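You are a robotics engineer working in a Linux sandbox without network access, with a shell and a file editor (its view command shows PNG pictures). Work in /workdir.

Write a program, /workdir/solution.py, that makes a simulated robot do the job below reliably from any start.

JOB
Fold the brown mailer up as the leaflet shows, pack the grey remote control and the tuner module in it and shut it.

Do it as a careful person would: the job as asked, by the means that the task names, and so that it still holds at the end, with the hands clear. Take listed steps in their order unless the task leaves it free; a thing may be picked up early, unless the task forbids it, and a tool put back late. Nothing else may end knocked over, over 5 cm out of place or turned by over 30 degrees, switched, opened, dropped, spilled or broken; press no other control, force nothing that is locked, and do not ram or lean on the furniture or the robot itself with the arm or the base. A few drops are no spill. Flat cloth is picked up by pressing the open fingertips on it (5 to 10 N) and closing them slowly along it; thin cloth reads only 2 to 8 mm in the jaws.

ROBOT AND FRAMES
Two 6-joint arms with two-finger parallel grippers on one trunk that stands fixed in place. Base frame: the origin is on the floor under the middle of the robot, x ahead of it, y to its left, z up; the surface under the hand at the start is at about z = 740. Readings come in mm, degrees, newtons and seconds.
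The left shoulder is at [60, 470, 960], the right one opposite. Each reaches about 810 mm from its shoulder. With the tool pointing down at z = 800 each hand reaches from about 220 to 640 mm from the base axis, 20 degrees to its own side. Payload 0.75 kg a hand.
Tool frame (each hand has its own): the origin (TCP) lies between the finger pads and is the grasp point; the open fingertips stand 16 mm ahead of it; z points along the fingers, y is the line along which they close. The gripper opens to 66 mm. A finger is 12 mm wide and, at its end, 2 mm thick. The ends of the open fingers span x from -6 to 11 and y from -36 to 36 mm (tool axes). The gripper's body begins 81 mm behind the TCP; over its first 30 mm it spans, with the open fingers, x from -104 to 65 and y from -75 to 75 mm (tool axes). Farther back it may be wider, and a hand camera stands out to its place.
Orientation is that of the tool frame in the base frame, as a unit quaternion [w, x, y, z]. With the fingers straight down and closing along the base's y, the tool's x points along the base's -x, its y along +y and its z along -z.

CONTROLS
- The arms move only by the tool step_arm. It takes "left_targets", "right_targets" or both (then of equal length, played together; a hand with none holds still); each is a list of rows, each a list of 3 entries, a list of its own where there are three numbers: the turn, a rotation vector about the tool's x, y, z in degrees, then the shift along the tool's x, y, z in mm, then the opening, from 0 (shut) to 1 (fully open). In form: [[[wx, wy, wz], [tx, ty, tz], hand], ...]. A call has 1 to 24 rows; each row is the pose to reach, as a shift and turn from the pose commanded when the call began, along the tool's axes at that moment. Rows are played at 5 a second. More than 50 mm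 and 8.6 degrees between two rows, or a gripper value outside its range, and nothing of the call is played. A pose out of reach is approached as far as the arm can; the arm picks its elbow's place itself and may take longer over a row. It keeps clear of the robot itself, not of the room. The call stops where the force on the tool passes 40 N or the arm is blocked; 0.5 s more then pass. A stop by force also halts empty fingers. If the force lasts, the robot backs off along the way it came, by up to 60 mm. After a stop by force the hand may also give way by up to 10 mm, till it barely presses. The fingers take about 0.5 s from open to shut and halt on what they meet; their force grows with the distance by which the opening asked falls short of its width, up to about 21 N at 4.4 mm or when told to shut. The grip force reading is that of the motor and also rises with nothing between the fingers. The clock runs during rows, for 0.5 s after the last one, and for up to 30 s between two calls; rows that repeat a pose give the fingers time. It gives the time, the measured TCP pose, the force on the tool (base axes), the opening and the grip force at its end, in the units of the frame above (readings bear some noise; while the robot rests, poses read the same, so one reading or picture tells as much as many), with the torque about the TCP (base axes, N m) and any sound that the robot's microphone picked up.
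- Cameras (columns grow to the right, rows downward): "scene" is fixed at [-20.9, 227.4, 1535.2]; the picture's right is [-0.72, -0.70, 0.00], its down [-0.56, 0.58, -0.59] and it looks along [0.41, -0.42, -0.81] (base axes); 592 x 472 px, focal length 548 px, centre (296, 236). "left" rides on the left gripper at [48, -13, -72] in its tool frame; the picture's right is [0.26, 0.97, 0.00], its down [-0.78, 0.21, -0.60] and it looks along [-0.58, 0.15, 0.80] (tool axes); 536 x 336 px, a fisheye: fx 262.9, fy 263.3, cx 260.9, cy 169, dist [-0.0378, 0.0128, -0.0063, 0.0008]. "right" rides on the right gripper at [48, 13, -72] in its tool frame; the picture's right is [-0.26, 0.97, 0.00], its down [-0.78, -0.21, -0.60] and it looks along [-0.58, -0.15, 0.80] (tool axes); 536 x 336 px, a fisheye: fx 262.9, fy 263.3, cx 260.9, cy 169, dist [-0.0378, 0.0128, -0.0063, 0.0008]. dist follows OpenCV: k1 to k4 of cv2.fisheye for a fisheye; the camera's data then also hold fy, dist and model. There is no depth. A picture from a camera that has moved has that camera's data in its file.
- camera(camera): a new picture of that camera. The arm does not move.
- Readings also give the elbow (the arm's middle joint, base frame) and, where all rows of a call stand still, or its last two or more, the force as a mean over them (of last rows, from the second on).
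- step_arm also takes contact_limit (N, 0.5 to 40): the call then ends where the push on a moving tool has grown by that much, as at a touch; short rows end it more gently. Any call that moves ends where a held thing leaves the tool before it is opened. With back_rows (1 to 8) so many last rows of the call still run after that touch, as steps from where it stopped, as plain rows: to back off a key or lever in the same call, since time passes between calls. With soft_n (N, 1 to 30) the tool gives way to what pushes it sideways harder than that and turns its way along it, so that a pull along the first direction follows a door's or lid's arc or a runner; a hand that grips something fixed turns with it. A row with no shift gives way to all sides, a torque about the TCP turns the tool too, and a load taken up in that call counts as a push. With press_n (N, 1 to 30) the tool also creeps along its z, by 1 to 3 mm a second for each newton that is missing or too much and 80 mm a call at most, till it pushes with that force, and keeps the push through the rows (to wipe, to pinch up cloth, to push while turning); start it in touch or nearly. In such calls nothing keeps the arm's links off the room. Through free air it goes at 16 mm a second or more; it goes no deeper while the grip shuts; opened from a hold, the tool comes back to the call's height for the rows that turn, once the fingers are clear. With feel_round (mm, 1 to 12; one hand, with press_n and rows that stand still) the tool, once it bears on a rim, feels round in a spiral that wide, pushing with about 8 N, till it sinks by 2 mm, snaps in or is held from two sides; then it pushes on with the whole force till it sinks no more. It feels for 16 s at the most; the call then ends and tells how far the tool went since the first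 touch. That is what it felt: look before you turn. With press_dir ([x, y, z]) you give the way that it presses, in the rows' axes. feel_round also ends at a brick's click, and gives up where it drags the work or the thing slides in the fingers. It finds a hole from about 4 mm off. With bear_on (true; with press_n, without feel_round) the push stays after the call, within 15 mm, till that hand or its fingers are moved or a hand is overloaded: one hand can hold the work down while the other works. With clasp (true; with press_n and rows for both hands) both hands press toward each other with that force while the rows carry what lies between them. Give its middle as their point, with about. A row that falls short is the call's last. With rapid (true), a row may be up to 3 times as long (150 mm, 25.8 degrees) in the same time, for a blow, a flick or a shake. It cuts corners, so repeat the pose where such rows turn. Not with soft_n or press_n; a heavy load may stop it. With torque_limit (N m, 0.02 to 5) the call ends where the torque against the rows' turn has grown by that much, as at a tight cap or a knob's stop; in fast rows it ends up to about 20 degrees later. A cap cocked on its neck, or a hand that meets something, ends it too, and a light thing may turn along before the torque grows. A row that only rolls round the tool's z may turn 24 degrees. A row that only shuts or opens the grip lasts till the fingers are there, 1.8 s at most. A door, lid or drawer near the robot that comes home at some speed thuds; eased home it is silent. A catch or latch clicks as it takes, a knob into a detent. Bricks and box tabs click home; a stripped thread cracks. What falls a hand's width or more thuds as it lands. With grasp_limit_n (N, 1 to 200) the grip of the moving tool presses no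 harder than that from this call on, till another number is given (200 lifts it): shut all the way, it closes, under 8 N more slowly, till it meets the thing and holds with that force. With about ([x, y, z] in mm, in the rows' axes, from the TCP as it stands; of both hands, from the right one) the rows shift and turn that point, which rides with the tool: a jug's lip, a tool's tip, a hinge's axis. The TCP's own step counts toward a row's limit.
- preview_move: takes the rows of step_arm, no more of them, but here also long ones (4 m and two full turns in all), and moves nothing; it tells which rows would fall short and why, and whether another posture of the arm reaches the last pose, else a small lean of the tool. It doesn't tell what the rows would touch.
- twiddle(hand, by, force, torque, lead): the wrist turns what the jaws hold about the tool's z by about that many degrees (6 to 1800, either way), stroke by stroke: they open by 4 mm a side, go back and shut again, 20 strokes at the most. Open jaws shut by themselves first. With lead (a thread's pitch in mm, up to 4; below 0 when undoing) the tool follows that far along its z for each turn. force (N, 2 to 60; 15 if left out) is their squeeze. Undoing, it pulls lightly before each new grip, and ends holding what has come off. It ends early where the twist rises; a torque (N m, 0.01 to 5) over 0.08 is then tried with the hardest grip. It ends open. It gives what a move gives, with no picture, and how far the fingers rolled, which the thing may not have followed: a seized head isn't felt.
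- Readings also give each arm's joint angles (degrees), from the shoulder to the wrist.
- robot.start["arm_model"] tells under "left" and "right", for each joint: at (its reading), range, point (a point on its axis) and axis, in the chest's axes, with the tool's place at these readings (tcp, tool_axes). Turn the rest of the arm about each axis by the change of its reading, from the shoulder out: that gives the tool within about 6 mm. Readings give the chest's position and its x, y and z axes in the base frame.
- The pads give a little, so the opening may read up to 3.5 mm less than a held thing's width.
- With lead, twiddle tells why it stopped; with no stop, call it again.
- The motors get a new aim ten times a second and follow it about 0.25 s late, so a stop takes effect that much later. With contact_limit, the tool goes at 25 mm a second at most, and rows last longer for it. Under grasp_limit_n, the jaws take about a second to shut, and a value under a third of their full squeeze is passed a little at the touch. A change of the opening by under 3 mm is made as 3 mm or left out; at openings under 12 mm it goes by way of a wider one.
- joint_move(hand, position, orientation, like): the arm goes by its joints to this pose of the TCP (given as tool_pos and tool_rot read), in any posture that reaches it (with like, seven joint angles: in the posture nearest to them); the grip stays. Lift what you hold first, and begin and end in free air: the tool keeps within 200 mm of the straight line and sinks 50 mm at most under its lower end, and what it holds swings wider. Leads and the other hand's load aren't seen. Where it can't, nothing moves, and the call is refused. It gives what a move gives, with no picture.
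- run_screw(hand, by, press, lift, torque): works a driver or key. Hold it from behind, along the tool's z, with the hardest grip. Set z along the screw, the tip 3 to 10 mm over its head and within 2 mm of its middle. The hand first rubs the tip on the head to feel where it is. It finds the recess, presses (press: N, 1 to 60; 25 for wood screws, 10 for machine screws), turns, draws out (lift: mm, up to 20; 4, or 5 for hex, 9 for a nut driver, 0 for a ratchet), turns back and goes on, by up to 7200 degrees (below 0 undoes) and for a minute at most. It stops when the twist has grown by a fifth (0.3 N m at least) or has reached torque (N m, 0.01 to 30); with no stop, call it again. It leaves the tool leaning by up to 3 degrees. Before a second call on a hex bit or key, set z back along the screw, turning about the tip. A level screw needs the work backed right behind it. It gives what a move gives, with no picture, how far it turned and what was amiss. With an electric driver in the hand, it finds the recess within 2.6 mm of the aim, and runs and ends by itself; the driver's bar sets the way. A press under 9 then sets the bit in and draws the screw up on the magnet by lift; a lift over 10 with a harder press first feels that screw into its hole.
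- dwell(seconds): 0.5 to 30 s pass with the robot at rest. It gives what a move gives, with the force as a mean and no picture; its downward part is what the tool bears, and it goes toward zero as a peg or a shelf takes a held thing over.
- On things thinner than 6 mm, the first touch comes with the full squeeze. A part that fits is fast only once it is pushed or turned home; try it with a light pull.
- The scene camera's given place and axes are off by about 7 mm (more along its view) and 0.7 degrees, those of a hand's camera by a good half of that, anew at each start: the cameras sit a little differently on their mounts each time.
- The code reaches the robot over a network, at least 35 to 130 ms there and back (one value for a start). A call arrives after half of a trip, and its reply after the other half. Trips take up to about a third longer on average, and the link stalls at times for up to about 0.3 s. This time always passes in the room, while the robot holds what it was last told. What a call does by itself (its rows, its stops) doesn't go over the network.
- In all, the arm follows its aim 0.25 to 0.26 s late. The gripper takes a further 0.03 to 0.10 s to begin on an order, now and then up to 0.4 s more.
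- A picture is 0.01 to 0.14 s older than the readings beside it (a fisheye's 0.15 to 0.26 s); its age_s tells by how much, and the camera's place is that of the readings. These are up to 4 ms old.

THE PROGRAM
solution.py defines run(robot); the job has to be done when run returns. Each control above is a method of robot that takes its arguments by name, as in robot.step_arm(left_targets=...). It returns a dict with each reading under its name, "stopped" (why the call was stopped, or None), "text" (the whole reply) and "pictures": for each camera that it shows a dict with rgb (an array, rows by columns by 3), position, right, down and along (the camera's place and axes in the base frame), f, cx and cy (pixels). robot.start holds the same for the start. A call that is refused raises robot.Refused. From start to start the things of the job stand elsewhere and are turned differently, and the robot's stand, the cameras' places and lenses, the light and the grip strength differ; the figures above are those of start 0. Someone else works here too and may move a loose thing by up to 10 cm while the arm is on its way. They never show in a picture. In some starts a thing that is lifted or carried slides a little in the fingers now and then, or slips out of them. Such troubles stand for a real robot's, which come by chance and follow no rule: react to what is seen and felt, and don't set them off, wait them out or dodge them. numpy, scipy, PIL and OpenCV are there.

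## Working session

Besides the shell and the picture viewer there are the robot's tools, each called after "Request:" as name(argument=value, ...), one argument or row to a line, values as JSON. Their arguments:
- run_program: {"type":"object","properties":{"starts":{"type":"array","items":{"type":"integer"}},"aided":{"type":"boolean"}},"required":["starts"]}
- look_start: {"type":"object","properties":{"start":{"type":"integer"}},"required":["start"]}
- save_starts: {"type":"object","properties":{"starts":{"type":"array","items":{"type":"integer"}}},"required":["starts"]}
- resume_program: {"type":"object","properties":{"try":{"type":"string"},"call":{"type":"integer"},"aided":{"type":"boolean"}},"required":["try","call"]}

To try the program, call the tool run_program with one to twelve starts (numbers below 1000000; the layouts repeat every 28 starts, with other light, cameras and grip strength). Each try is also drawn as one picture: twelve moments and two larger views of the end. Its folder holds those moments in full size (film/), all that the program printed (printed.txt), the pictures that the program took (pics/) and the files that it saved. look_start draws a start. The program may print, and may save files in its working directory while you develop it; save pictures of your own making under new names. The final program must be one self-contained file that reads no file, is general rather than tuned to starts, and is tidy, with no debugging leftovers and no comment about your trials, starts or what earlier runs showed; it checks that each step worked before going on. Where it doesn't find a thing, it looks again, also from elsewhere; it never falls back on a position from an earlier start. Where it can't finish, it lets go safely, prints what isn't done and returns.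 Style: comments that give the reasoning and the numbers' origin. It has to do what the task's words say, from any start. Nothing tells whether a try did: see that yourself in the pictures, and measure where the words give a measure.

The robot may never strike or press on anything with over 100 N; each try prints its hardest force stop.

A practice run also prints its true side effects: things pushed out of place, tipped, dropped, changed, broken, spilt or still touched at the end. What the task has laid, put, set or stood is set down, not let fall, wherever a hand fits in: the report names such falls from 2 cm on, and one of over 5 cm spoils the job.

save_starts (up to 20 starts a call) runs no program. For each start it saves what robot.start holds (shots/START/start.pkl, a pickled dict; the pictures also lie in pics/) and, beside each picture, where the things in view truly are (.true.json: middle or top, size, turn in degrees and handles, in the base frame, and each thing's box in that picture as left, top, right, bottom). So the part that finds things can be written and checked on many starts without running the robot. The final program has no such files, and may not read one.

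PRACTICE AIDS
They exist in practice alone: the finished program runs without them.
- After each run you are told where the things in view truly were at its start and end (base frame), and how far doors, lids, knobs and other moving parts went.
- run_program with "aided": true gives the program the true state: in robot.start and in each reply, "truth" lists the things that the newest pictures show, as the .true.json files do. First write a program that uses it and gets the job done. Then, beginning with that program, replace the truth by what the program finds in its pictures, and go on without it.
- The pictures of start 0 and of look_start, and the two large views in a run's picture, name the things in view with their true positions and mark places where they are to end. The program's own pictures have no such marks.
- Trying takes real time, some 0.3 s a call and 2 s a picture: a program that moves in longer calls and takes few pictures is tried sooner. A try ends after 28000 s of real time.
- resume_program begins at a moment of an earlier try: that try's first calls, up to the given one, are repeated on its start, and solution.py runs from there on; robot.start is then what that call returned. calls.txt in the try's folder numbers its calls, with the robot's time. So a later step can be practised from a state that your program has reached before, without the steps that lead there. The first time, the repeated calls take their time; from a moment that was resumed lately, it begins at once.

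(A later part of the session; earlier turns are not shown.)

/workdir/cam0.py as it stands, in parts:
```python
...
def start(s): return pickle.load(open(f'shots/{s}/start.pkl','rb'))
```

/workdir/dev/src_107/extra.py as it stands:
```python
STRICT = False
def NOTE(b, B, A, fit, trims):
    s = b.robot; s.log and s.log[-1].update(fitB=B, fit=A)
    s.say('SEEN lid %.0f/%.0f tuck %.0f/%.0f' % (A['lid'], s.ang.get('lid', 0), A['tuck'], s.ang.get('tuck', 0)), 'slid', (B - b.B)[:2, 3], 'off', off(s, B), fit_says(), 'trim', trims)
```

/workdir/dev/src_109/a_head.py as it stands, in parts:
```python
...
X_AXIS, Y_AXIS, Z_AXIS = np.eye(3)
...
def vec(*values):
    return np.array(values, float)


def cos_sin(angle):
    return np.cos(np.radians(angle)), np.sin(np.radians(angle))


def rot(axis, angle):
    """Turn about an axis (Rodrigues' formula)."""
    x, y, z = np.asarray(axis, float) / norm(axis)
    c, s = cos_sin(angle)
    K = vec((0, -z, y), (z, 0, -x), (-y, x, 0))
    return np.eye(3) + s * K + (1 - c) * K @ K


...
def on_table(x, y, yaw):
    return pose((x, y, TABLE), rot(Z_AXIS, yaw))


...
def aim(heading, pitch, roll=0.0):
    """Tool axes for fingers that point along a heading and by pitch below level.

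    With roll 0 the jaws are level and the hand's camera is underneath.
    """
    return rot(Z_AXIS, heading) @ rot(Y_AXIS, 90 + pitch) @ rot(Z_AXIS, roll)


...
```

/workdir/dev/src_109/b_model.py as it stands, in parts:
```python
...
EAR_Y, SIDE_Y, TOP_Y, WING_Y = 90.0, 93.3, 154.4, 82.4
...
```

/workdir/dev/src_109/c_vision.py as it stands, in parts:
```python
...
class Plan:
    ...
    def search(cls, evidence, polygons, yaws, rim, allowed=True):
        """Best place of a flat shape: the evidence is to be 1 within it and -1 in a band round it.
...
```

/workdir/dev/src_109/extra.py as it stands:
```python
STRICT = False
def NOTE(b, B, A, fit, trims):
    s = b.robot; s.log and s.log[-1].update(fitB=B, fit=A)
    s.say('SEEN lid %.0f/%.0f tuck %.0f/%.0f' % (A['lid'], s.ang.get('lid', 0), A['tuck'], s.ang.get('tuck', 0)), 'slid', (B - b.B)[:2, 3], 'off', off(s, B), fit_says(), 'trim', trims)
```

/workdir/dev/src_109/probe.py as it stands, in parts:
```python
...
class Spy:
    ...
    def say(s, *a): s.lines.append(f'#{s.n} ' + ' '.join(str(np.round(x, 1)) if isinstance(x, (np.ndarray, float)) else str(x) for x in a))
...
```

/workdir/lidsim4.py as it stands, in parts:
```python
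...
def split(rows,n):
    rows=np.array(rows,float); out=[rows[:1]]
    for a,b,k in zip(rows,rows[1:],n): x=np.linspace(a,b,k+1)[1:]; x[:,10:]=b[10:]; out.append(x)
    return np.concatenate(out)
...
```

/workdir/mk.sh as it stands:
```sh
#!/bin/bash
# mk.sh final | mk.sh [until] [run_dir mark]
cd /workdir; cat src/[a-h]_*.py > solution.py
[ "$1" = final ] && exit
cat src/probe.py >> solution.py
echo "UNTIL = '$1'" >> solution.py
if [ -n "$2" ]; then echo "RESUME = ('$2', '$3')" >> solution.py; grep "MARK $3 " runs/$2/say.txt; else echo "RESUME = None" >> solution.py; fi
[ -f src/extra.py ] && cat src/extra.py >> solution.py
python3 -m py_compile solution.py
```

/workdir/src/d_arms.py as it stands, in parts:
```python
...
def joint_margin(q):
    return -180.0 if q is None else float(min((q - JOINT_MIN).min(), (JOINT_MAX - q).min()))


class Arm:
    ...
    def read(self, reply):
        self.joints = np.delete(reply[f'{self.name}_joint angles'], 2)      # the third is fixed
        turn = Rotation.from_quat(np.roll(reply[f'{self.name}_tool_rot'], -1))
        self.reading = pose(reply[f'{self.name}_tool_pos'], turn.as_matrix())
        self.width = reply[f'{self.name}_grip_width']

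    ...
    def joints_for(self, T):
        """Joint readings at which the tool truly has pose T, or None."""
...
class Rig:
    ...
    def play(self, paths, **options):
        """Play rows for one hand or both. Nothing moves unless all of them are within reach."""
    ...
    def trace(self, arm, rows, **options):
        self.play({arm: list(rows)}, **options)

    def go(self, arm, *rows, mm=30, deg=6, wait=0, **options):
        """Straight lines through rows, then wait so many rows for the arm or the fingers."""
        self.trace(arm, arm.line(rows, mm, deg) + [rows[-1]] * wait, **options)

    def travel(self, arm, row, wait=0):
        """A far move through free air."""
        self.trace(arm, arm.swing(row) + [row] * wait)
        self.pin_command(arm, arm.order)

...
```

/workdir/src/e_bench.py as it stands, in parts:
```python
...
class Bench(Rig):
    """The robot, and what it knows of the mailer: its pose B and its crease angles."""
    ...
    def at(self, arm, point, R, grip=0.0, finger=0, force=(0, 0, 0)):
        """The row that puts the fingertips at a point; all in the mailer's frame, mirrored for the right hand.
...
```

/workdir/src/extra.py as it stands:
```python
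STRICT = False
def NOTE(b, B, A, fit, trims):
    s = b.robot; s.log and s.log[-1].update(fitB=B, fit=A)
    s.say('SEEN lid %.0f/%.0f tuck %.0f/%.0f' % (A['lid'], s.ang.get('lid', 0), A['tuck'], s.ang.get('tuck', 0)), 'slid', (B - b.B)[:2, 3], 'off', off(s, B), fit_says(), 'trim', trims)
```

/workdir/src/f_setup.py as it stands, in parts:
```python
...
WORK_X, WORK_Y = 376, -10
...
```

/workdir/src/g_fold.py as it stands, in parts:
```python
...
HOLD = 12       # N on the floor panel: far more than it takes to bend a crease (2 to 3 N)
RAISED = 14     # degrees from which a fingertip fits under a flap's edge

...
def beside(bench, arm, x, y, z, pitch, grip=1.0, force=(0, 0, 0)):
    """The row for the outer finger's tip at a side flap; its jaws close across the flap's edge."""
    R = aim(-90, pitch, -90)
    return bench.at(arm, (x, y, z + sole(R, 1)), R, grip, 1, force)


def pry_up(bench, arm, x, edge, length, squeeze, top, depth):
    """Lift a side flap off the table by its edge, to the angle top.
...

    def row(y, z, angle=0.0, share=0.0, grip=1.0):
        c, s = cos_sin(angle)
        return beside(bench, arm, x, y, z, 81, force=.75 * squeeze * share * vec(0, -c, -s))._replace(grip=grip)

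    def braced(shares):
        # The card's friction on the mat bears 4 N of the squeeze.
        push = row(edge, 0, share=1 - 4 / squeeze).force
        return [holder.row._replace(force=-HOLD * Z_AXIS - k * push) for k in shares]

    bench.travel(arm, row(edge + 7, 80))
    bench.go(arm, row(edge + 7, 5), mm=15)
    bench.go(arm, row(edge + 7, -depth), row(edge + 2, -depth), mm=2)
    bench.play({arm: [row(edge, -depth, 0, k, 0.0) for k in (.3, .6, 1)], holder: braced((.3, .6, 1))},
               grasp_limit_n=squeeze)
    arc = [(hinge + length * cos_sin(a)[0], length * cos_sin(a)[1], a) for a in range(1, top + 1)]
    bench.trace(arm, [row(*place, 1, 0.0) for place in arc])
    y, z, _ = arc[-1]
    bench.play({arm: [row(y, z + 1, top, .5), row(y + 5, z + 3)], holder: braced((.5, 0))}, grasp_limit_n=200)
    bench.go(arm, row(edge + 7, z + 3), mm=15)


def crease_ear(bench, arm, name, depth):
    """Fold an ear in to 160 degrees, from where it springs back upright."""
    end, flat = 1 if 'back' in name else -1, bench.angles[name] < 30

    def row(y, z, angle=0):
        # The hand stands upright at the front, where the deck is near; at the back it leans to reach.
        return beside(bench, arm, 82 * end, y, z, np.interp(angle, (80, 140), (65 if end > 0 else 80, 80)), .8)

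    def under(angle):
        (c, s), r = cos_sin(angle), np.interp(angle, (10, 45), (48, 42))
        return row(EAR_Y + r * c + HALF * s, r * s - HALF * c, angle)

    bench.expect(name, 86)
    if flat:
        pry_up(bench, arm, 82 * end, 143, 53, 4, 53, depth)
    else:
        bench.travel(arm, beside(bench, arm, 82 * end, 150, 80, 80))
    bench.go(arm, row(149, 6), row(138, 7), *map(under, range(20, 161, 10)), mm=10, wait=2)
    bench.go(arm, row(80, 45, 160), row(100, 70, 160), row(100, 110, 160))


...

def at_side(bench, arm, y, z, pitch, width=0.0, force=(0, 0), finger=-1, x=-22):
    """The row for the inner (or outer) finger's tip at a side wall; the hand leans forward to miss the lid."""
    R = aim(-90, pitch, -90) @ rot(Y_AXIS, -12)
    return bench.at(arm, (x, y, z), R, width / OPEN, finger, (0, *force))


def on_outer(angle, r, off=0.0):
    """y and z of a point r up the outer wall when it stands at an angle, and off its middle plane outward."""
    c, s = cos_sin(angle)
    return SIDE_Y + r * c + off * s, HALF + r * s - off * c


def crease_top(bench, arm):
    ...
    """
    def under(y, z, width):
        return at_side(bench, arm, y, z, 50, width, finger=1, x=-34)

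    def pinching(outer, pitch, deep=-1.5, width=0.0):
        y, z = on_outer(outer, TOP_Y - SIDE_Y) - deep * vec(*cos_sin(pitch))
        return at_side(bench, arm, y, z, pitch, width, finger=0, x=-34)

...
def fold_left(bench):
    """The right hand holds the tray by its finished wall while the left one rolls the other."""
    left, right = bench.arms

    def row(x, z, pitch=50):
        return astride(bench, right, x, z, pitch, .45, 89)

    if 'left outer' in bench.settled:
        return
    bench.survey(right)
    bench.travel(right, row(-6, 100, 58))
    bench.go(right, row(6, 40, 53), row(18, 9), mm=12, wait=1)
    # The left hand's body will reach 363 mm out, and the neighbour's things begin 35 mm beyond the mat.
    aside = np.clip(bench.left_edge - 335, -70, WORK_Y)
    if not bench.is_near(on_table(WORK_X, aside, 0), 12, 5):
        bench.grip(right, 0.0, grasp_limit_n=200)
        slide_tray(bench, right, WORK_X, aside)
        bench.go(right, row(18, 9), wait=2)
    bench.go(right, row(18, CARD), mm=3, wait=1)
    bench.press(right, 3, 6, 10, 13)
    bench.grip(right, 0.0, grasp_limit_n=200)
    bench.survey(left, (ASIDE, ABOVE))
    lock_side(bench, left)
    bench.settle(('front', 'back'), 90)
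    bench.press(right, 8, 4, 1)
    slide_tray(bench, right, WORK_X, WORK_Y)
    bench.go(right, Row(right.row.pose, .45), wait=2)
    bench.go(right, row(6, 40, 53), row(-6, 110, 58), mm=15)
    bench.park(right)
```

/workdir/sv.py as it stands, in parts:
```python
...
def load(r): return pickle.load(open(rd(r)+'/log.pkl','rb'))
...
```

```bash
cd /workdir; cat > t5.py <<'E'
import pickle,glob,re,numpy as np,collections
for r in sorted(glob.glob('runs/10[1-9]_*')+glob.glob('runs/11*')):
    try: L=open(r+'/say.txt').read().split('\n')
    except: continue
    out=[]
    for i,l in enumerate(L):
        if 'pry_up:20' in l and i+2<len(L) and 'pry_up:24' in L[i+2]:
            e=re.search(r'e \[\s*(-?\d+)\s+(-?\d+)\s+(-?\d+)\] F \[\s*(-?\d+)\s+(-?\d+)\s+(-?\d+)',l); p=re.search(r'\[\s*(-?[\d.]+)\s+(-?[\d.]+)\s+(-?[\d.]+)',l)
            w=float(re.search(r' w ([\d.]+)',L[i+2])[1]); k='B' if float(p[1])>50 else 'F' if float(p[1])<-50 else 'I'
            out.append(f"{k}{float(p[3]):.1f}/{e[6]}"+('X' if w<1.5 else 'p' if w<10 else ''))
    if out: print(r[5:],' '.join(out))
E
python3 t5.py
cat > t6.py <<'E'
import sys,pickle
exec(''.join(open(f).read() for f in sorted(__import__('glob').glob('src/[a-h]_*.py'))))
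class R: start=pickle.load(open(sorted(__import__('glob').glob('shots/*/start.pkl'))[0],'rb'))
b=Bench(R); np.set_printoptions(precision=0,suppress=True,linewidth=200)
def pin(arm,outer,pitch,deep=-1.5,x=-34):
    y,z=on_outer(outer,TOP_Y-SIDE_Y)-deep*vec(*cos_sin(pitch)); return at_side(b,arm,y,z,pitch,0,finger=0,x=x)
for arm,ys in((b.left,(-10,-40,-70)),(b.right,(-10,))):
  for y in ys:
    for x in (366,376,386,396):
        s=''
        for yaw in (-5,0,5):
            b.B=on_table(x,y,yaw); Q=[arm.joints_for(pin(arm,*p).pose) for p in [*np.linspace((35,50,2),(6,105,-1.5),6),*np.linspace((6,105),(86,105),6)]]
            m=[joint_margin(q) for q in Q]; i=int(np.argmin(m)); s+=f'  {m[i]:5.1f}@{i} {Q[i]}'
        print(arm.name[0],x,y,s)
E
python3 t6.py
```

```text
101_start36 B5.9/2 F5.1/12 I5.3/12 I5.4/15p B6.8/8 F6.2/15 I6.3/15 I6.3/16p
101_start46 B5.9/2X F4.5/5 I4.8/2 B4.2/4p B5.5/2 F4.9/12 I4.6/9
101_start48 B5.4/3 F4.8/11 I5.1/8p B6.1/4 F5.4/13 I5.7/12
101_start52 B4.4/2 F4.3/2 I3.6/1 B5.8/2 F5.5/11 I5.6/13
101_start56 B5.0/2 F3.8/3 I3.9/4 B5.0/4X F5.1/9 I4.7/4 B4.9/4p
101_start57 B5.6/4 F4.6/12 I5.1/7 B4.7/3X F4.5/3 I3.9/5 B4.5/7p
108_start33 B4.7/3 F4.5/2 I4.0/12 B6.0/4 F5.1/13 I4.9/12
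108_start34 B5.3/2X F4.5/2 I4.0/6 B4.5/2p B5.8/4p F4.6/12p I4.8/9p
108_start35 B5.0/2X F3.9/3 I3.8/3 B4.1/3p B5.2/2X F3.9/2 I4.3/2 B3.4/3
108_start37 B4.6/3 F3.6/10 I3.8/3 B4.8/6 F4.9/12 I4.2/11p
108_start58 B5.5/3 F4.3/10 I4.0/8 B4.8/2 F5.3/2 I4.3/9
108_start60 B5.8/2X F4.5/2 I4.6/2 B4.7/4p B5.1/2 F5.5/2 I4.6/2
109_start38 B5.8/2 F4.4/2 I4.1/2 B4.7/2 F4.6/2 I3.8/5
109_start39 B4.9/1 F4.4/2 I4.3/2 B5.4/3X F4.2/3 I3.7/8 B4.6/6p
109_start40 B4.9/2 F3.9/11 I4.2/3 B4.4/3 F4.3/1 I3.4/3
109_start42 B4.9/2 F3.9/6 I3.2/9 B5.8/3p F4.2/11 I4.5/2
109_start44 B4.9/2 F3.6/12 I3.5/8 B5.3/2X F4.5/3 I4.8/2X B3.9/2 I3.0/5
110_start38 B5.8/2X F3.5/3 I4.9/2X B4.0/2p I2.6/7 B5.9/4 F4.9/12 I4.8/10 I3.0/4 I3.3/4 I3.3/4 I2.8/8 I3.8/2p I3.1/3p I3.3/3p I3.7/3X I3.6/2X
110_start41 B5.7/3X F4.9/2 I4.8/2 B3.8/4 B4.9/1 F4.9/3 I3.8/7
110_start45 B6.1/2 F4.5/4 I4.3/2 B4.7/2 F4.4/10 I4.1/10
110_start47 B6.2/2 F5.3/2 I4.6/5 B5.1/2X F4.1/2 I3.7/2 B3.6/4
110_start49 B5.1/2X F3.6/2 I4.1/2 B3.8/4p B5.5/2 F4.0/8p I3.9/9
110_start50 B5.7/2X F4.7/2 I4.1/3 B5.3/3p B6.3/2X F5.0/13 I4.9/4 B5.0/7p
l 366 -10     9.4@1 [ 42.  24. 124.  73.  15. -29.]    4.8@1 [ 45.  23. 126.  83.  11. -31.]    0.4@1 [ 49.  22. 128.  97.   6. -38.]
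l 376 -10    10.2@1 [ 41.  25. 122.  70.  16. -27.]    5.6@1 [ 44.  24. 125.  78.  12. -28.]    1.0@1 [ 48.  23. 127.  89.   7. -31.]
l 386 -10    11.1@1 [ 40.  26. 120.  67.  17. -24.]    6.4@1 [ 43.  24. 123.  74.  12. -24.]    1.7@1 [ 46.  23. 125.  82.   8. -25.]
l 396 -10    12.0@1 [ 39.  27. 118.  64.  18. -22.]    7.3@1 [ 42.  25. 121.  70.  13. -21.]    2.5@1 [ 45.  24. 124.  76.   9. -21.]
l 366 -40     8.4@1 [ 46.  27. 119.  65.  14. -17.]    3.6@1 [ 49.  25. 121.  69.  10. -14.]   -1.1@1 [ 52.  24. 123.  70.   5.  -8.]
l 376 -40     9.4@1 [ 44.  27. 117.  62.  15. -15.]    4.6@1 [ 48.  26. 120.  65.  11. -12.]   -0.1@1 [ 51.  25. 122.  65.   6.  -4.]
l 386 -40    10.4@1 [ 43.  28. 115.  60.  16. -14.]    5.5@1 [ 46.  27. 118.  62.  12.  -9.]    0.9@1 [ 50.  26. 120.  60.   7.  -1.]
l 396 -40    11.4@1 [ 42.  29. 114.  57.  17. -12.]    6.5@1 [ 45.  28. 116.  59.  13.  -7.]    1.9@1 [ 49.  27. 119.  57.   8.   2.]
l 366 -70     8.2@1 [ 49.  29. 113.  55.  14.  -4.]    3.5@1 [ 52.  28. 116.  52.  10.   6.]   -0.5@1 [ 55.  27. 117.  35.   5.  29.]
l 376 -70     9.2@1 [ 48.  30. 112.  53.  15.  -3.]    4.6@1 [ 51.  29. 114.  50.  11.   7.]    0.5@1 [ 54.  28. 116.  36.   6.  27.]
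l 386 -70    10.3@1 [ 46.  31. 110.  51.  16.  -2.]    5.6@1 [ 49.  29. 113.  48.  12.   7.]    1.5@1 [ 53.  29. 115.  36.   8.  26.]
l 396 -70    11.4@1 [ 45.  31. 108.  49.  17.  -1.]    6.7@1 [ 48.  30. 111.  47.  13.   8.]    2.6@1 [ 52.  29. 113.  36.   9.  25.]
r 366 -10     1.9@1 [ 47.  20. 131. 106.   8. -50.]    6.0@1 [ 43.  21. 129.  89.  12. -40.]    9.5@2 [ 44.  23. 122.  23.  15.  20.]
r 376 -10     2.4@1 [ 45.  21. 130.  99.   8. -43.]    6.6@1 [ 41.  22. 128.  84.  13. -36.]   10.5@2 [ 43.  24. 120.  23.  17.  19.]
r 386 -10     2.9@1 [ 44.  22. 128.  92.   9. -37.]    7.3@1 [ 40.  23. 126.  80.  13. -33.]   11.6@2 [ 42.  25. 118.  23.  18.  18.]
r 396 -10     3.6@1 [ 43.  23. 127.  86.  10. -32.]    8.1@1 [ 39.  24. 124.  76.  14. -29.]   12.6@2 [ 41.  26. 117.  23.  19.  17.]
```

```bash
cd /workdir; cat > t6.py <<'E'
import sys,pickle
exec(''.join(open(f).read() for f in sorted(__import__('glob').glob('src/[a-h]_*.py'))))
class R: start=pickle.load(open(sorted(__import__('glob').glob('shots/*/start.pkl'))[0],'rb'))
b=Bench(R); np.set_printoptions(precision=0,suppress=True,linewidth=200)
def pin(arm,lean,outer,pitch,deep=-1.5,x=-34):
    y,z=on_outer(outer,TOP_Y-SIDE_Y)-deep*vec(*cos_sin(pitch)); return b.at(arm,(x,y,z),aim(-90, pitch, -90) @ rot(Y_AXIS, -lean))
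for lean in (0,6,12,17,22):
  for arm,y in((b.left,-10),(b.left,-60),(b.right,-10)):
        s=''
        for yaw in (-3,0,3):
            b.B=on_table(380,y,yaw); Q=[arm.joints_for(pin(arm,lean,*p).pose) for p in [*np.linspace((35,50,2),(6,105,-1.5),16),*np.linspace((6,105),(86,105),6)]]
            m=[joint_margin(q) for q in Q]; i=int(np.argmin(m)); s+=f'  {m[i]:5.1f}@{i} {Q[i]}'
        print(lean,arm.name[0],y,s)
E
python3 t6.py; cat > t7.py <<'E'
import pickle,glob,numpy as np,collections
exec(''.join(open(f).read() for f in sorted(glob.glob('src/[a-d]_*.py'))))
M=collections.defaultdict(list); E=[]
for r in sorted(glob.glob('runs/10[189]_*')+glob.glob('runs/11*')):
    S=pickle.load(open(r+'/states.pkl','rb'))
    if 'make_room' in S: E+=[a[0][:6] for a in S['make_room']['arms']]
print(np.round(np.std(E,0),1),np.round(np.min(E,0),1),np.round(np.max(E,0),1))
E
python3 t7.py
```

```text
0 l -10    24.9@3 [ 37.  28. 114.  51.  31.  -9.]   22.1@3 [ 39.  27. 116.  54.  28.  -8.]   19.3@3 [ 40.  26. 118.  56.  25.  -6.]
0 l -60    16.2@21 [59. 54. 51. -8. 88. 57.]   16.2@21 [59. 54. 51. -8. 88. 61.]   16.0@21 [60. 54. 51. -7. 89. 64.]
0 r -10    19.7@3 [ 38.  25. 121.  58.  26. -11.]   22.3@4 [ 37.  26. 118.  46.  28.  -2.]   25.0@4 [ 36.  27. 115.  44.  31.  -4.]
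6 l -10    16.4@4 [ 41.  26. 117.  46.  22.  -2.]   13.8@4 [ 42.  25. 119.  46.  20.   2.]   11.0@3 [ 43.  24. 122.  63.  17. -12.]
6 l -60    16.3@3 [ 45.  30. 110.  50.  22.  -0.]   13.4@2 [ 45.  29. 114.  66.  19. -13.]   10.4@2 [ 47.  28. 116.  68.  16. -12.]
6 r -10    11.2@4 [ 42.  23. 123.  51.  17.  -1.]   13.9@4 [ 40.  24. 122.  50.  20.  -4.]   16.5@4 [ 38.  25. 120.  49.  22.  -7.]
12 l -10     7.8@4 [ 43.  25. 121.  52.  14.  -6.]    5.1@4 [ 45.  24. 122.  51.  11.  -1.]    2.6@4 [ 47.  23. 123.  47.   9.   7.]
12 l -60     7.7@3 [ 47.  29. 114.  55.  14.  -4.]    4.9@3 [ 49.  28. 116.  54.  11.   1.]    2.2@3 [ 51.  27. 117.  50.   8.   9.]
12 r -10     2.7@4 [ 44.  22. 127.  59.   9.  -7.]    5.3@4 [ 42.  23. 125.  59.  11. -11.]    8.0@4 [ 41.  23. 124.  58.  14. -14.]
17 l -10     0.6@4 [ 45.  24. 124.  66.   7. -19.]   -2.1@4 [ 47.  24. 125.  65.   4. -13.]   -4.6@4 [ 50.  23. 126.  43.   1.  13.]
17 l -60     0.6@3 [ 50.  28. 117.  68.   7. -15.]   -2.3@3 [ 52.  28. 118.  66.   4.  -9.]   -4.9@3 [ 54.  27. 119.  32.   1.  30.]
17 r -10    -3.8@4 [ 47.  22. 129. 108.   2. -53.]   -1.3@5 [ 46.  22. 126.  23.   5.  27.]    0.6@5 [ 44.  23. 125.  39.   7.   7.]
22 l -10    -3.9@5 [ 49.  24. 124. -59.   2. 109.]   -2.1@4 [  50.   23.  127. -152.    4. -153.]   -4.8@2 [  50.   23.  131. -180.   13. -120.]
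22 l -60    -3.5@4 [ 53.  28. 117. -47.   3. 101.]   -4.9@2 [  53.   28.  122. -180.    8. -120.]   -3.0@0 [  54.   28.  125.  178.   18. -113.]
22 r -10     0.1@5 [ 51.  22. 129. -99.   6. 156.]   -2.5@5 [  49.   22.  129. -107.    3.  159.]   -5.0@5 [  47.   23.  128. -139.    1. -174.]
[0.4 0.3 0.3 2.8 1.6 2.3] [-1.4 -0.5 -0.6 -7.  -2.8 -5. ] [0.9 1.  0.6 6.7 4.  4.3]
```

```bash
cd /workdir; python3 - <<'E'
def sub(f,a,b):
    s=open('src/'+f).read(); assert s.count(a)==1,(f,a,s.count(a)); open('src/'+f,'w').write(s.replace(a,b))
sub('g_fold.py',"finger=-1, x=-22):","finger=-1, x=-22, lean=12):")
sub('g_fold.py',"R = aim(-90, pitch, -90) @ rot(Y_AXIS, -12)","R = aim(-90, pitch, -90) @ rot(Y_AXIS, -lean)")
sub('g_fold.py',"        return at_side(bench, arm, y, z, 50, width, finger=1, x=-34)","        return at_side(bench, arm, y, z, 50, width, finger=1, **place)")
sub('g_fold.py',"finger=0, x=-34)","finger=0, **place)")
sub('g_fold.py','''    """
    def under(y, z, width):''','''    """
    place = dict(x=-34, lean=7)     # with more lean the wrist would come straight on the way

    def under(y, z, width):''')
sub('g_fold.py','''    def row(y, z, angle=0.0, share=0.0, grip=1.0):
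        c, s = cos_sin(angle)
        return beside(bench, arm, x, y, z, 81, force=.75 * squeeze * share * vec(0, -c, -s))._replace(grip=grip)

    def braced(shares):
        # The card's friction on the mat bears 4 N of the squeeze.
        push = row(edge, 0, share=1 - 4 / squeeze).force
        return [holder.row._replace(force=-HOLD * Z_AXIS - k * push) for k in shares]

    bench.travel(arm, row(edge + 7, 80))
    bench.go(arm, row(edge + 7, 5), mm=15)
    bench.go(arm, row(edge + 7, -depth), row(edge + 2, -depth), mm=2)
    bench.play({arm: [row(edge, -depth, 0, k, 0.0) for k in (.3, .6, 1)], holder: braced((.3, .6, 1))},
               grasp_limit_n=squeeze)
    arc = [(hinge + length * cos_sin(a)[0], length * cos_sin(a)[1], a) for a in range(1, top + 1)]
    bench.trace(arm, [row(*place, 1, 0.0) for place in arc])
    y, z, _ = arc[-1]
    bench.play({arm: [row(y, z + 1, top, .5), row(y + 5, z + 3)], holder: braced((.5, 0))}, grasp_limit_n=200)
    bench.go(arm, row(edge + 7, z + 3), mm=15)
''','''    def row(y, z, angle=0.0, push=0.0, grip=1.0):
        c, s = cos_sin(angle)
        return beside(bench, arm, x, y, z, 81, force=.75 * push * vec(0, -c, -s))._replace(grip=grip)

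    def lifted(angle, push):
        c, s = cos_sin(angle)
        return row(hinge + length * c, length * s, angle, push, 0.0)

    def brace(rows, pushes, limit):
        """The card's friction on the mat bears a gentle push; the other hand takes up any more."""
        paths = {arm: rows}
        if squeeze > GENTLE:
            paths[holder] = [holder.row._replace(force=-HOLD * Z_AXIS - row(edge, 0, 0, push - GENTLE).force)
                             for push in pushes]
        bench.play(paths, grasp_limit_n=limit)

    bench.travel(arm, row(edge + 7, 80))
    bench.go(arm, row(edge + 7, 5), mm=15)
    bench.go(arm, row(edge + 7, -depth), row(edge + 2, -depth), mm=2)
    # While the card is flat, a hard push could buckle a crease upward; once the edge is up, it holds them down.
    bench.trace(arm, [row(edge, -depth, 0, k * GENTLE, 0.0) for k in (.3, .6, 1)], grasp_limit_n=GENTLE)
    bench.trace(arm, [lifted(angle, GENTLE) for angle in range(1, 8)])
    pushes = np.linspace(GENTLE, squeeze, 4)[1:]
    brace([lifted(7, push) for push in pushes], pushes, squeeze)
    bench.trace(arm, [lifted(angle, squeeze) for angle in range(8, top + 1)])
    y, z = vec(hinge, 0) + length * vec(*cos_sin(top))
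    brace([row(y, z + 1, top, squeeze / 2), row(y + 5, z + 3)], ((squeeze + GENTLE) / 2, GENTLE), 200)
    bench.go(arm, row(edge + 7, z + 3), mm=15)
''')
sub('g_fold.py',"pry_up(bench, arm, 82 * end, 143, 53, 4, 53, depth)","pry_up(bench, arm, 82 * end, 143, 53, GENTLE, 53, depth)")
sub('g_fold.py',"RAISED = 14 ","GENTLE = 4      # N against a flap's edge: enough to lift an ear by friction\nRAISED = 14 ")
sub('g_fold.py',"on_table(WORK_X, aside, 0), 12, 5)","on_table(WORK_X, aside, 0), 12, 4)")
E
./mk.sh; UNTIL=fold_left python3 dry2.py prepare_left 376 -10 0 2>&1 | cut -c1-150 | tail -40
```

```text
   prop_front:3 ['fold_right'] ltable:-9 lbody front:-2
   prop_front:4 ['fold_right'] ltable:-16 lbody front:-5 lbody lfear:-3
   prop_front:6 ['fold_right'] ltable:-16 lbody front:-5 lbody lfear:-3
   raise_back:12 ['fold_right'] r~tuck:-11 r~rwin:-6
   raise_back:16 ['fold_right'] ltable:-16 lbody front:-5 lbody lfear:-3
   crease_top:24 ['fold_right'] rbody rwin:-5
   crease_top:26 ['fold_right'] rbody lid:-1 rbody tuck:-3 rbody rinn:-4 rbody rwin:-5
   crease_top:29 ['fold_right'] rbody tuck:-0
   roll_side:8 ['fold_right'] r~rinn:-5
   steer_tips:1 ['fold_right'] rbody lid:-0 rbody tuck:-2
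   seat_tabs:5 ['fold_right'] rbody tuck:-2
   seat_tabs:6 ['fold_right'] rbody lid:-2 rbody tuck:-3 rbody rwin:-1
   seat_tabs:7 ['fold_right'] rbody rinn:-2
   lock_side:16 ['fold_right'] r~rinn:-7
   press_top:4 ['fold_right'] rbody tuck:-0
   fold_right:19 ['fold_right'] ltable:-16 lbody front:-5 lbody lfear:-3
   fold_left:18 ['fold_left'] rbody front:-0
   fold_left:19 ['fold_left'] rbody front:-0
   fold_left:20 ['fold_left'] rbody front:-0
   crease_top:16 ['fold_left'] wide:-0
   crease_top:24 ['fold_left'] lbody lwin:-5
   crease_top:26 ['fold_left'] lbody lid:-1 lbody tuck:-3 lbody linn:-4 lbody lwin:-5
   crease_top:29 ['fold_left'] lbody tuck:-0
   roll_side:8 ['fold_left'] l~linn:-2
   steer_tips:1 ['fold_left'] ljoint:-1 lbody lid:-1 lbody tuck:-2 hands:-3
   seat_tabs:5 ['fold_left'] lbody tuck:-2
   seat_tabs:6 ['fold_left'] lbody lid:-2 lbody tuck:-3 lbody lwin:-1
   seat_tabs:7 ['fold_left'] lbody linn:-4
   lock_side:16 ['fold_left'] l~linn:-9
   press_top:4 ['fold_left'] lbody tuck:-0
ok
232 calls 566.8 s
```

```bash
cd /workdir; for v in 'x=-34, lean=12' 'x=-34, lean=9' 'x=-40, lean=9'; do echo "$v"; ./mk.sh; sed -i "s/x=-34, lean=7/$v/" solution.py; UNTIL=fold_left python3 dry2.py fold_right 376 -10 0 2>&1 | grep crease_top | cut -c1-150; done; ./mk.sh
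```

```text
x=-34, lean=12
   crease_top:24 ['fold_right'] rjoint:-3
   crease_top:26 ['fold_right'] rbody rinn:-4
   crease_top:16 ['fold_left'] wide:-0
   crease_top:24 ['fold_left'] ljoint:-3
   crease_top:26 ['fold_left'] lbody linn:-4
x=-34, lean=9
   crease_top:26 ['fold_right'] rbody rinn:-4
   crease_top:16 ['fold_left'] wide:-0
   crease_top:26 ['fold_left'] lbody linn:-4
x=-40, lean=9
   crease_top:26 ['fold_right'] rbody rinn:-4
   crease_top:16 ['fold_left'] wide:-0
   crease_top:26 ['fold_left'] lbody linn:-4
```

```bash
cd /workdir; sed -i 's/x=-34, lean=7)     #/x=-34, lean=9)     #/; s/on_table(WORK_X, aside, 0), 12, 4)/on_table(WORK_X, aside, 0), 12, 3)/' src/g_fold.py; grep -n 'lean=9\|aside, 0)' src/g_fold.py; ./mk.sh; grep -n -B3 -A22 'STOP' runs/110_start50/say.txt | cut -c1-130 | head -40
```

```text
263:    place = dict(x=-34, lean=9)     # with more lean the wrist would come straight on the way
400:    if not bench.is_near(on_table(WORK_X, aside, 0), 12, 3):
265-#284 . crease_top:14 r [-34.4 223.1  58.9] e [0 0 0] F [2 0 2] w 44.1 o 22 
266-#285 . crease_top:15 r [-34.6 210.   19.2] e [-1 -1 -2] F [-4  1  4] w 44.1 o 23 
267-#286 . crease_top:16 r [-33.4 138.   19.2] e [ 1  1 -1] F [-3  4  4] w 44.1 o 23 rout=5 rtop=4 rinn=30
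268:#287 STOP stopped in row 14 (right hand): the held thing left the tool; the commanded pose
269-#287 . sync left
270-#288 . sync right
271-#290 . crease_top:17 r [-34.1 139.6  36.6] e [0 0 1] F [ 1 -2  4] w 5.3 o 24 rfear=83 rout=28 rtop=6 rinn=21 B[385 -16   3]
272-#291 . crease_top:19 r [-34.9 139.3  36.8] e [-1 -3  2] F [-1 -2  4] w 4.6 o 22 rout=30
273-#292 . crease_top:22 r [-34.1 153.6  11.2] e [0 0 2] F [-4  7  4] w 2.3 o 22 lout=1 rfear=81 rout=6 rtop=93 rinn=9
274-#294 . crease_top:24 r [-33.5 135.4  47.8] e [ 0  3 -2] F [ 5 -6 -2] w 2.3 o 23 rfear=86 rout=45 rtop=53 rinn=4
275-#295 . crease_top:26 r [-34.6 135.1  47.4] e [-1  3 -2] F [ 3 -4 -4] w 30.0 o 25 rfear=84 rout=38 rtop=48 rinn=15
276-#296 . crease_top:27 r [-35.2 117.7 134.4] e [-1  1 -2] F [ 0  0 -5] w 30.0 o 25 front=89
277-#297 . roll_side:8 r [-21.9 168.8  97.3] e [ 0  0 -2] F [ 6 -2 -5] w 40.3 o 24 
278-#298 . roll_side:9 r [-21.9 169.9  29.7] e [0 1 1] F [-4  2  4] w 40.3 o 24 
279-#301 . steer_tips:1 r [-19.6  89.2  34.7] e [ 2 -2  2] F [ 6 -7  0] w 9.9 o 24 rfear=90 rbear=90 rout=90 rtop=70 rinn=110
280-#302 . seat_tabs:5 r [-20.3  89.6  34.2] e [ 2 -1  2] F [-5  7  3] w 8.4 o 23 rtop=80 rinn=101
281-#303 HEARD click, click
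282-#303 . seat_tabs:6 r [-20.2  89.8  23. ] e [ 2 -1  5] F [ 3 -1 21] w 9.1 o 24 
283-#304 . seat_tabs:7 r [-24.4  92.5  23.5] e [-4  3 -2] F [ 4 -6 -5] w 26.2 o 24 rinn=99
284-#305 . seat_tabs:8 r [-22.7  90.4  85.3] e [-2  1 -1] F [ 0  0 -5] w 26.2 o 24 
285-#306 . lock_side:16 r [-38.9 149.6 188.9] e [ 1  0 -1] F [ 6 -6 -1] w 66.1 o 23 
286-#307 SURVEY lock_side:16 r True n264 s0.89 e0.22 B [388. -14.   3.] off [ 2.8  1.6 -0.3] lfear=82/87 rfear=84/90 rout=89/90 rt
287-#308 . press_top:2 r [-22.1  85.3 122.6] e [ 0 -3  3] F [-3  4  1] w 0.0 o 22 
288-#309 . press_top:3 r [-21.7  86.9  71.2] e [ 0 -1  2] F [ 0 -1  3] w 0.0 o 24 
289-#310 . press_top:4 r [-22.7  88.3  64.5] e [-1  0 -1] F [ 5 -3 24] w 0.0 o 21 rtop=95 rinn=86
290-#311 . press_top:5 r [-23.5  88.6 123.1] e [-1  1 -2] F [ 1  0 -5] w 0.0 o 24 
--
378-#395 BLOCK _fit_block:3 n166 s0.86 e0.17 [ 557. -236.   47.] off [-0.4  5.8  0. ]
379-#396 . pick:15 r [179.9 228.9   7.3] e [ 1 -1  1] F [2 0 4] w 66.1 o 1 
380-#397 . pick:16 r [179.7 229.2   5.5] e [ 1  0 -1] F [ 7 -3  7] w 41.0 o 1 
381:#398 STOP stopped in row 6 (right hand): the held thing left the tool; the commanded pose 
382-#398 . sync left
383-#399 . put_in:16 r [177.5 228.6  70.1] e [0 0 0] F [-1  0  0] w 0.0 o 2 
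384-#399 TROUBLE ['pack_remote:1689', 'pack:1679', 'put_in:1623', 'carry:1032', 'trace:726', 'play:2016', 'play:678', 'after_stop:
385-#400 . back_out:3 r [178.  228.7  70.4] e [0 0 0] F [ 0  0 -4] w 16.0 o 2 
386-#401 . back_out:12 r [178.6 226.1 163.6] e [ 1 -2  9] F [ 1  0 -4] w 16.0 o 1 
387-#402 . back_out:12 r [177.3 226.3 239.4] e [-1 -2 13] F [-13   7  -4] w 16.0 o 1 
388-#403 . retreat:8 r [-47.3 319.1 251.1] e [ 3 -2  8] F [ 6 -3  2] w 66.1 o 2 
389-#403 . sync right
390-#405 . back_out:3 l [-38.5 344.9 246.3] e [0 2 0] F [ 5 -2 -1] w 66.1 o 2 
```

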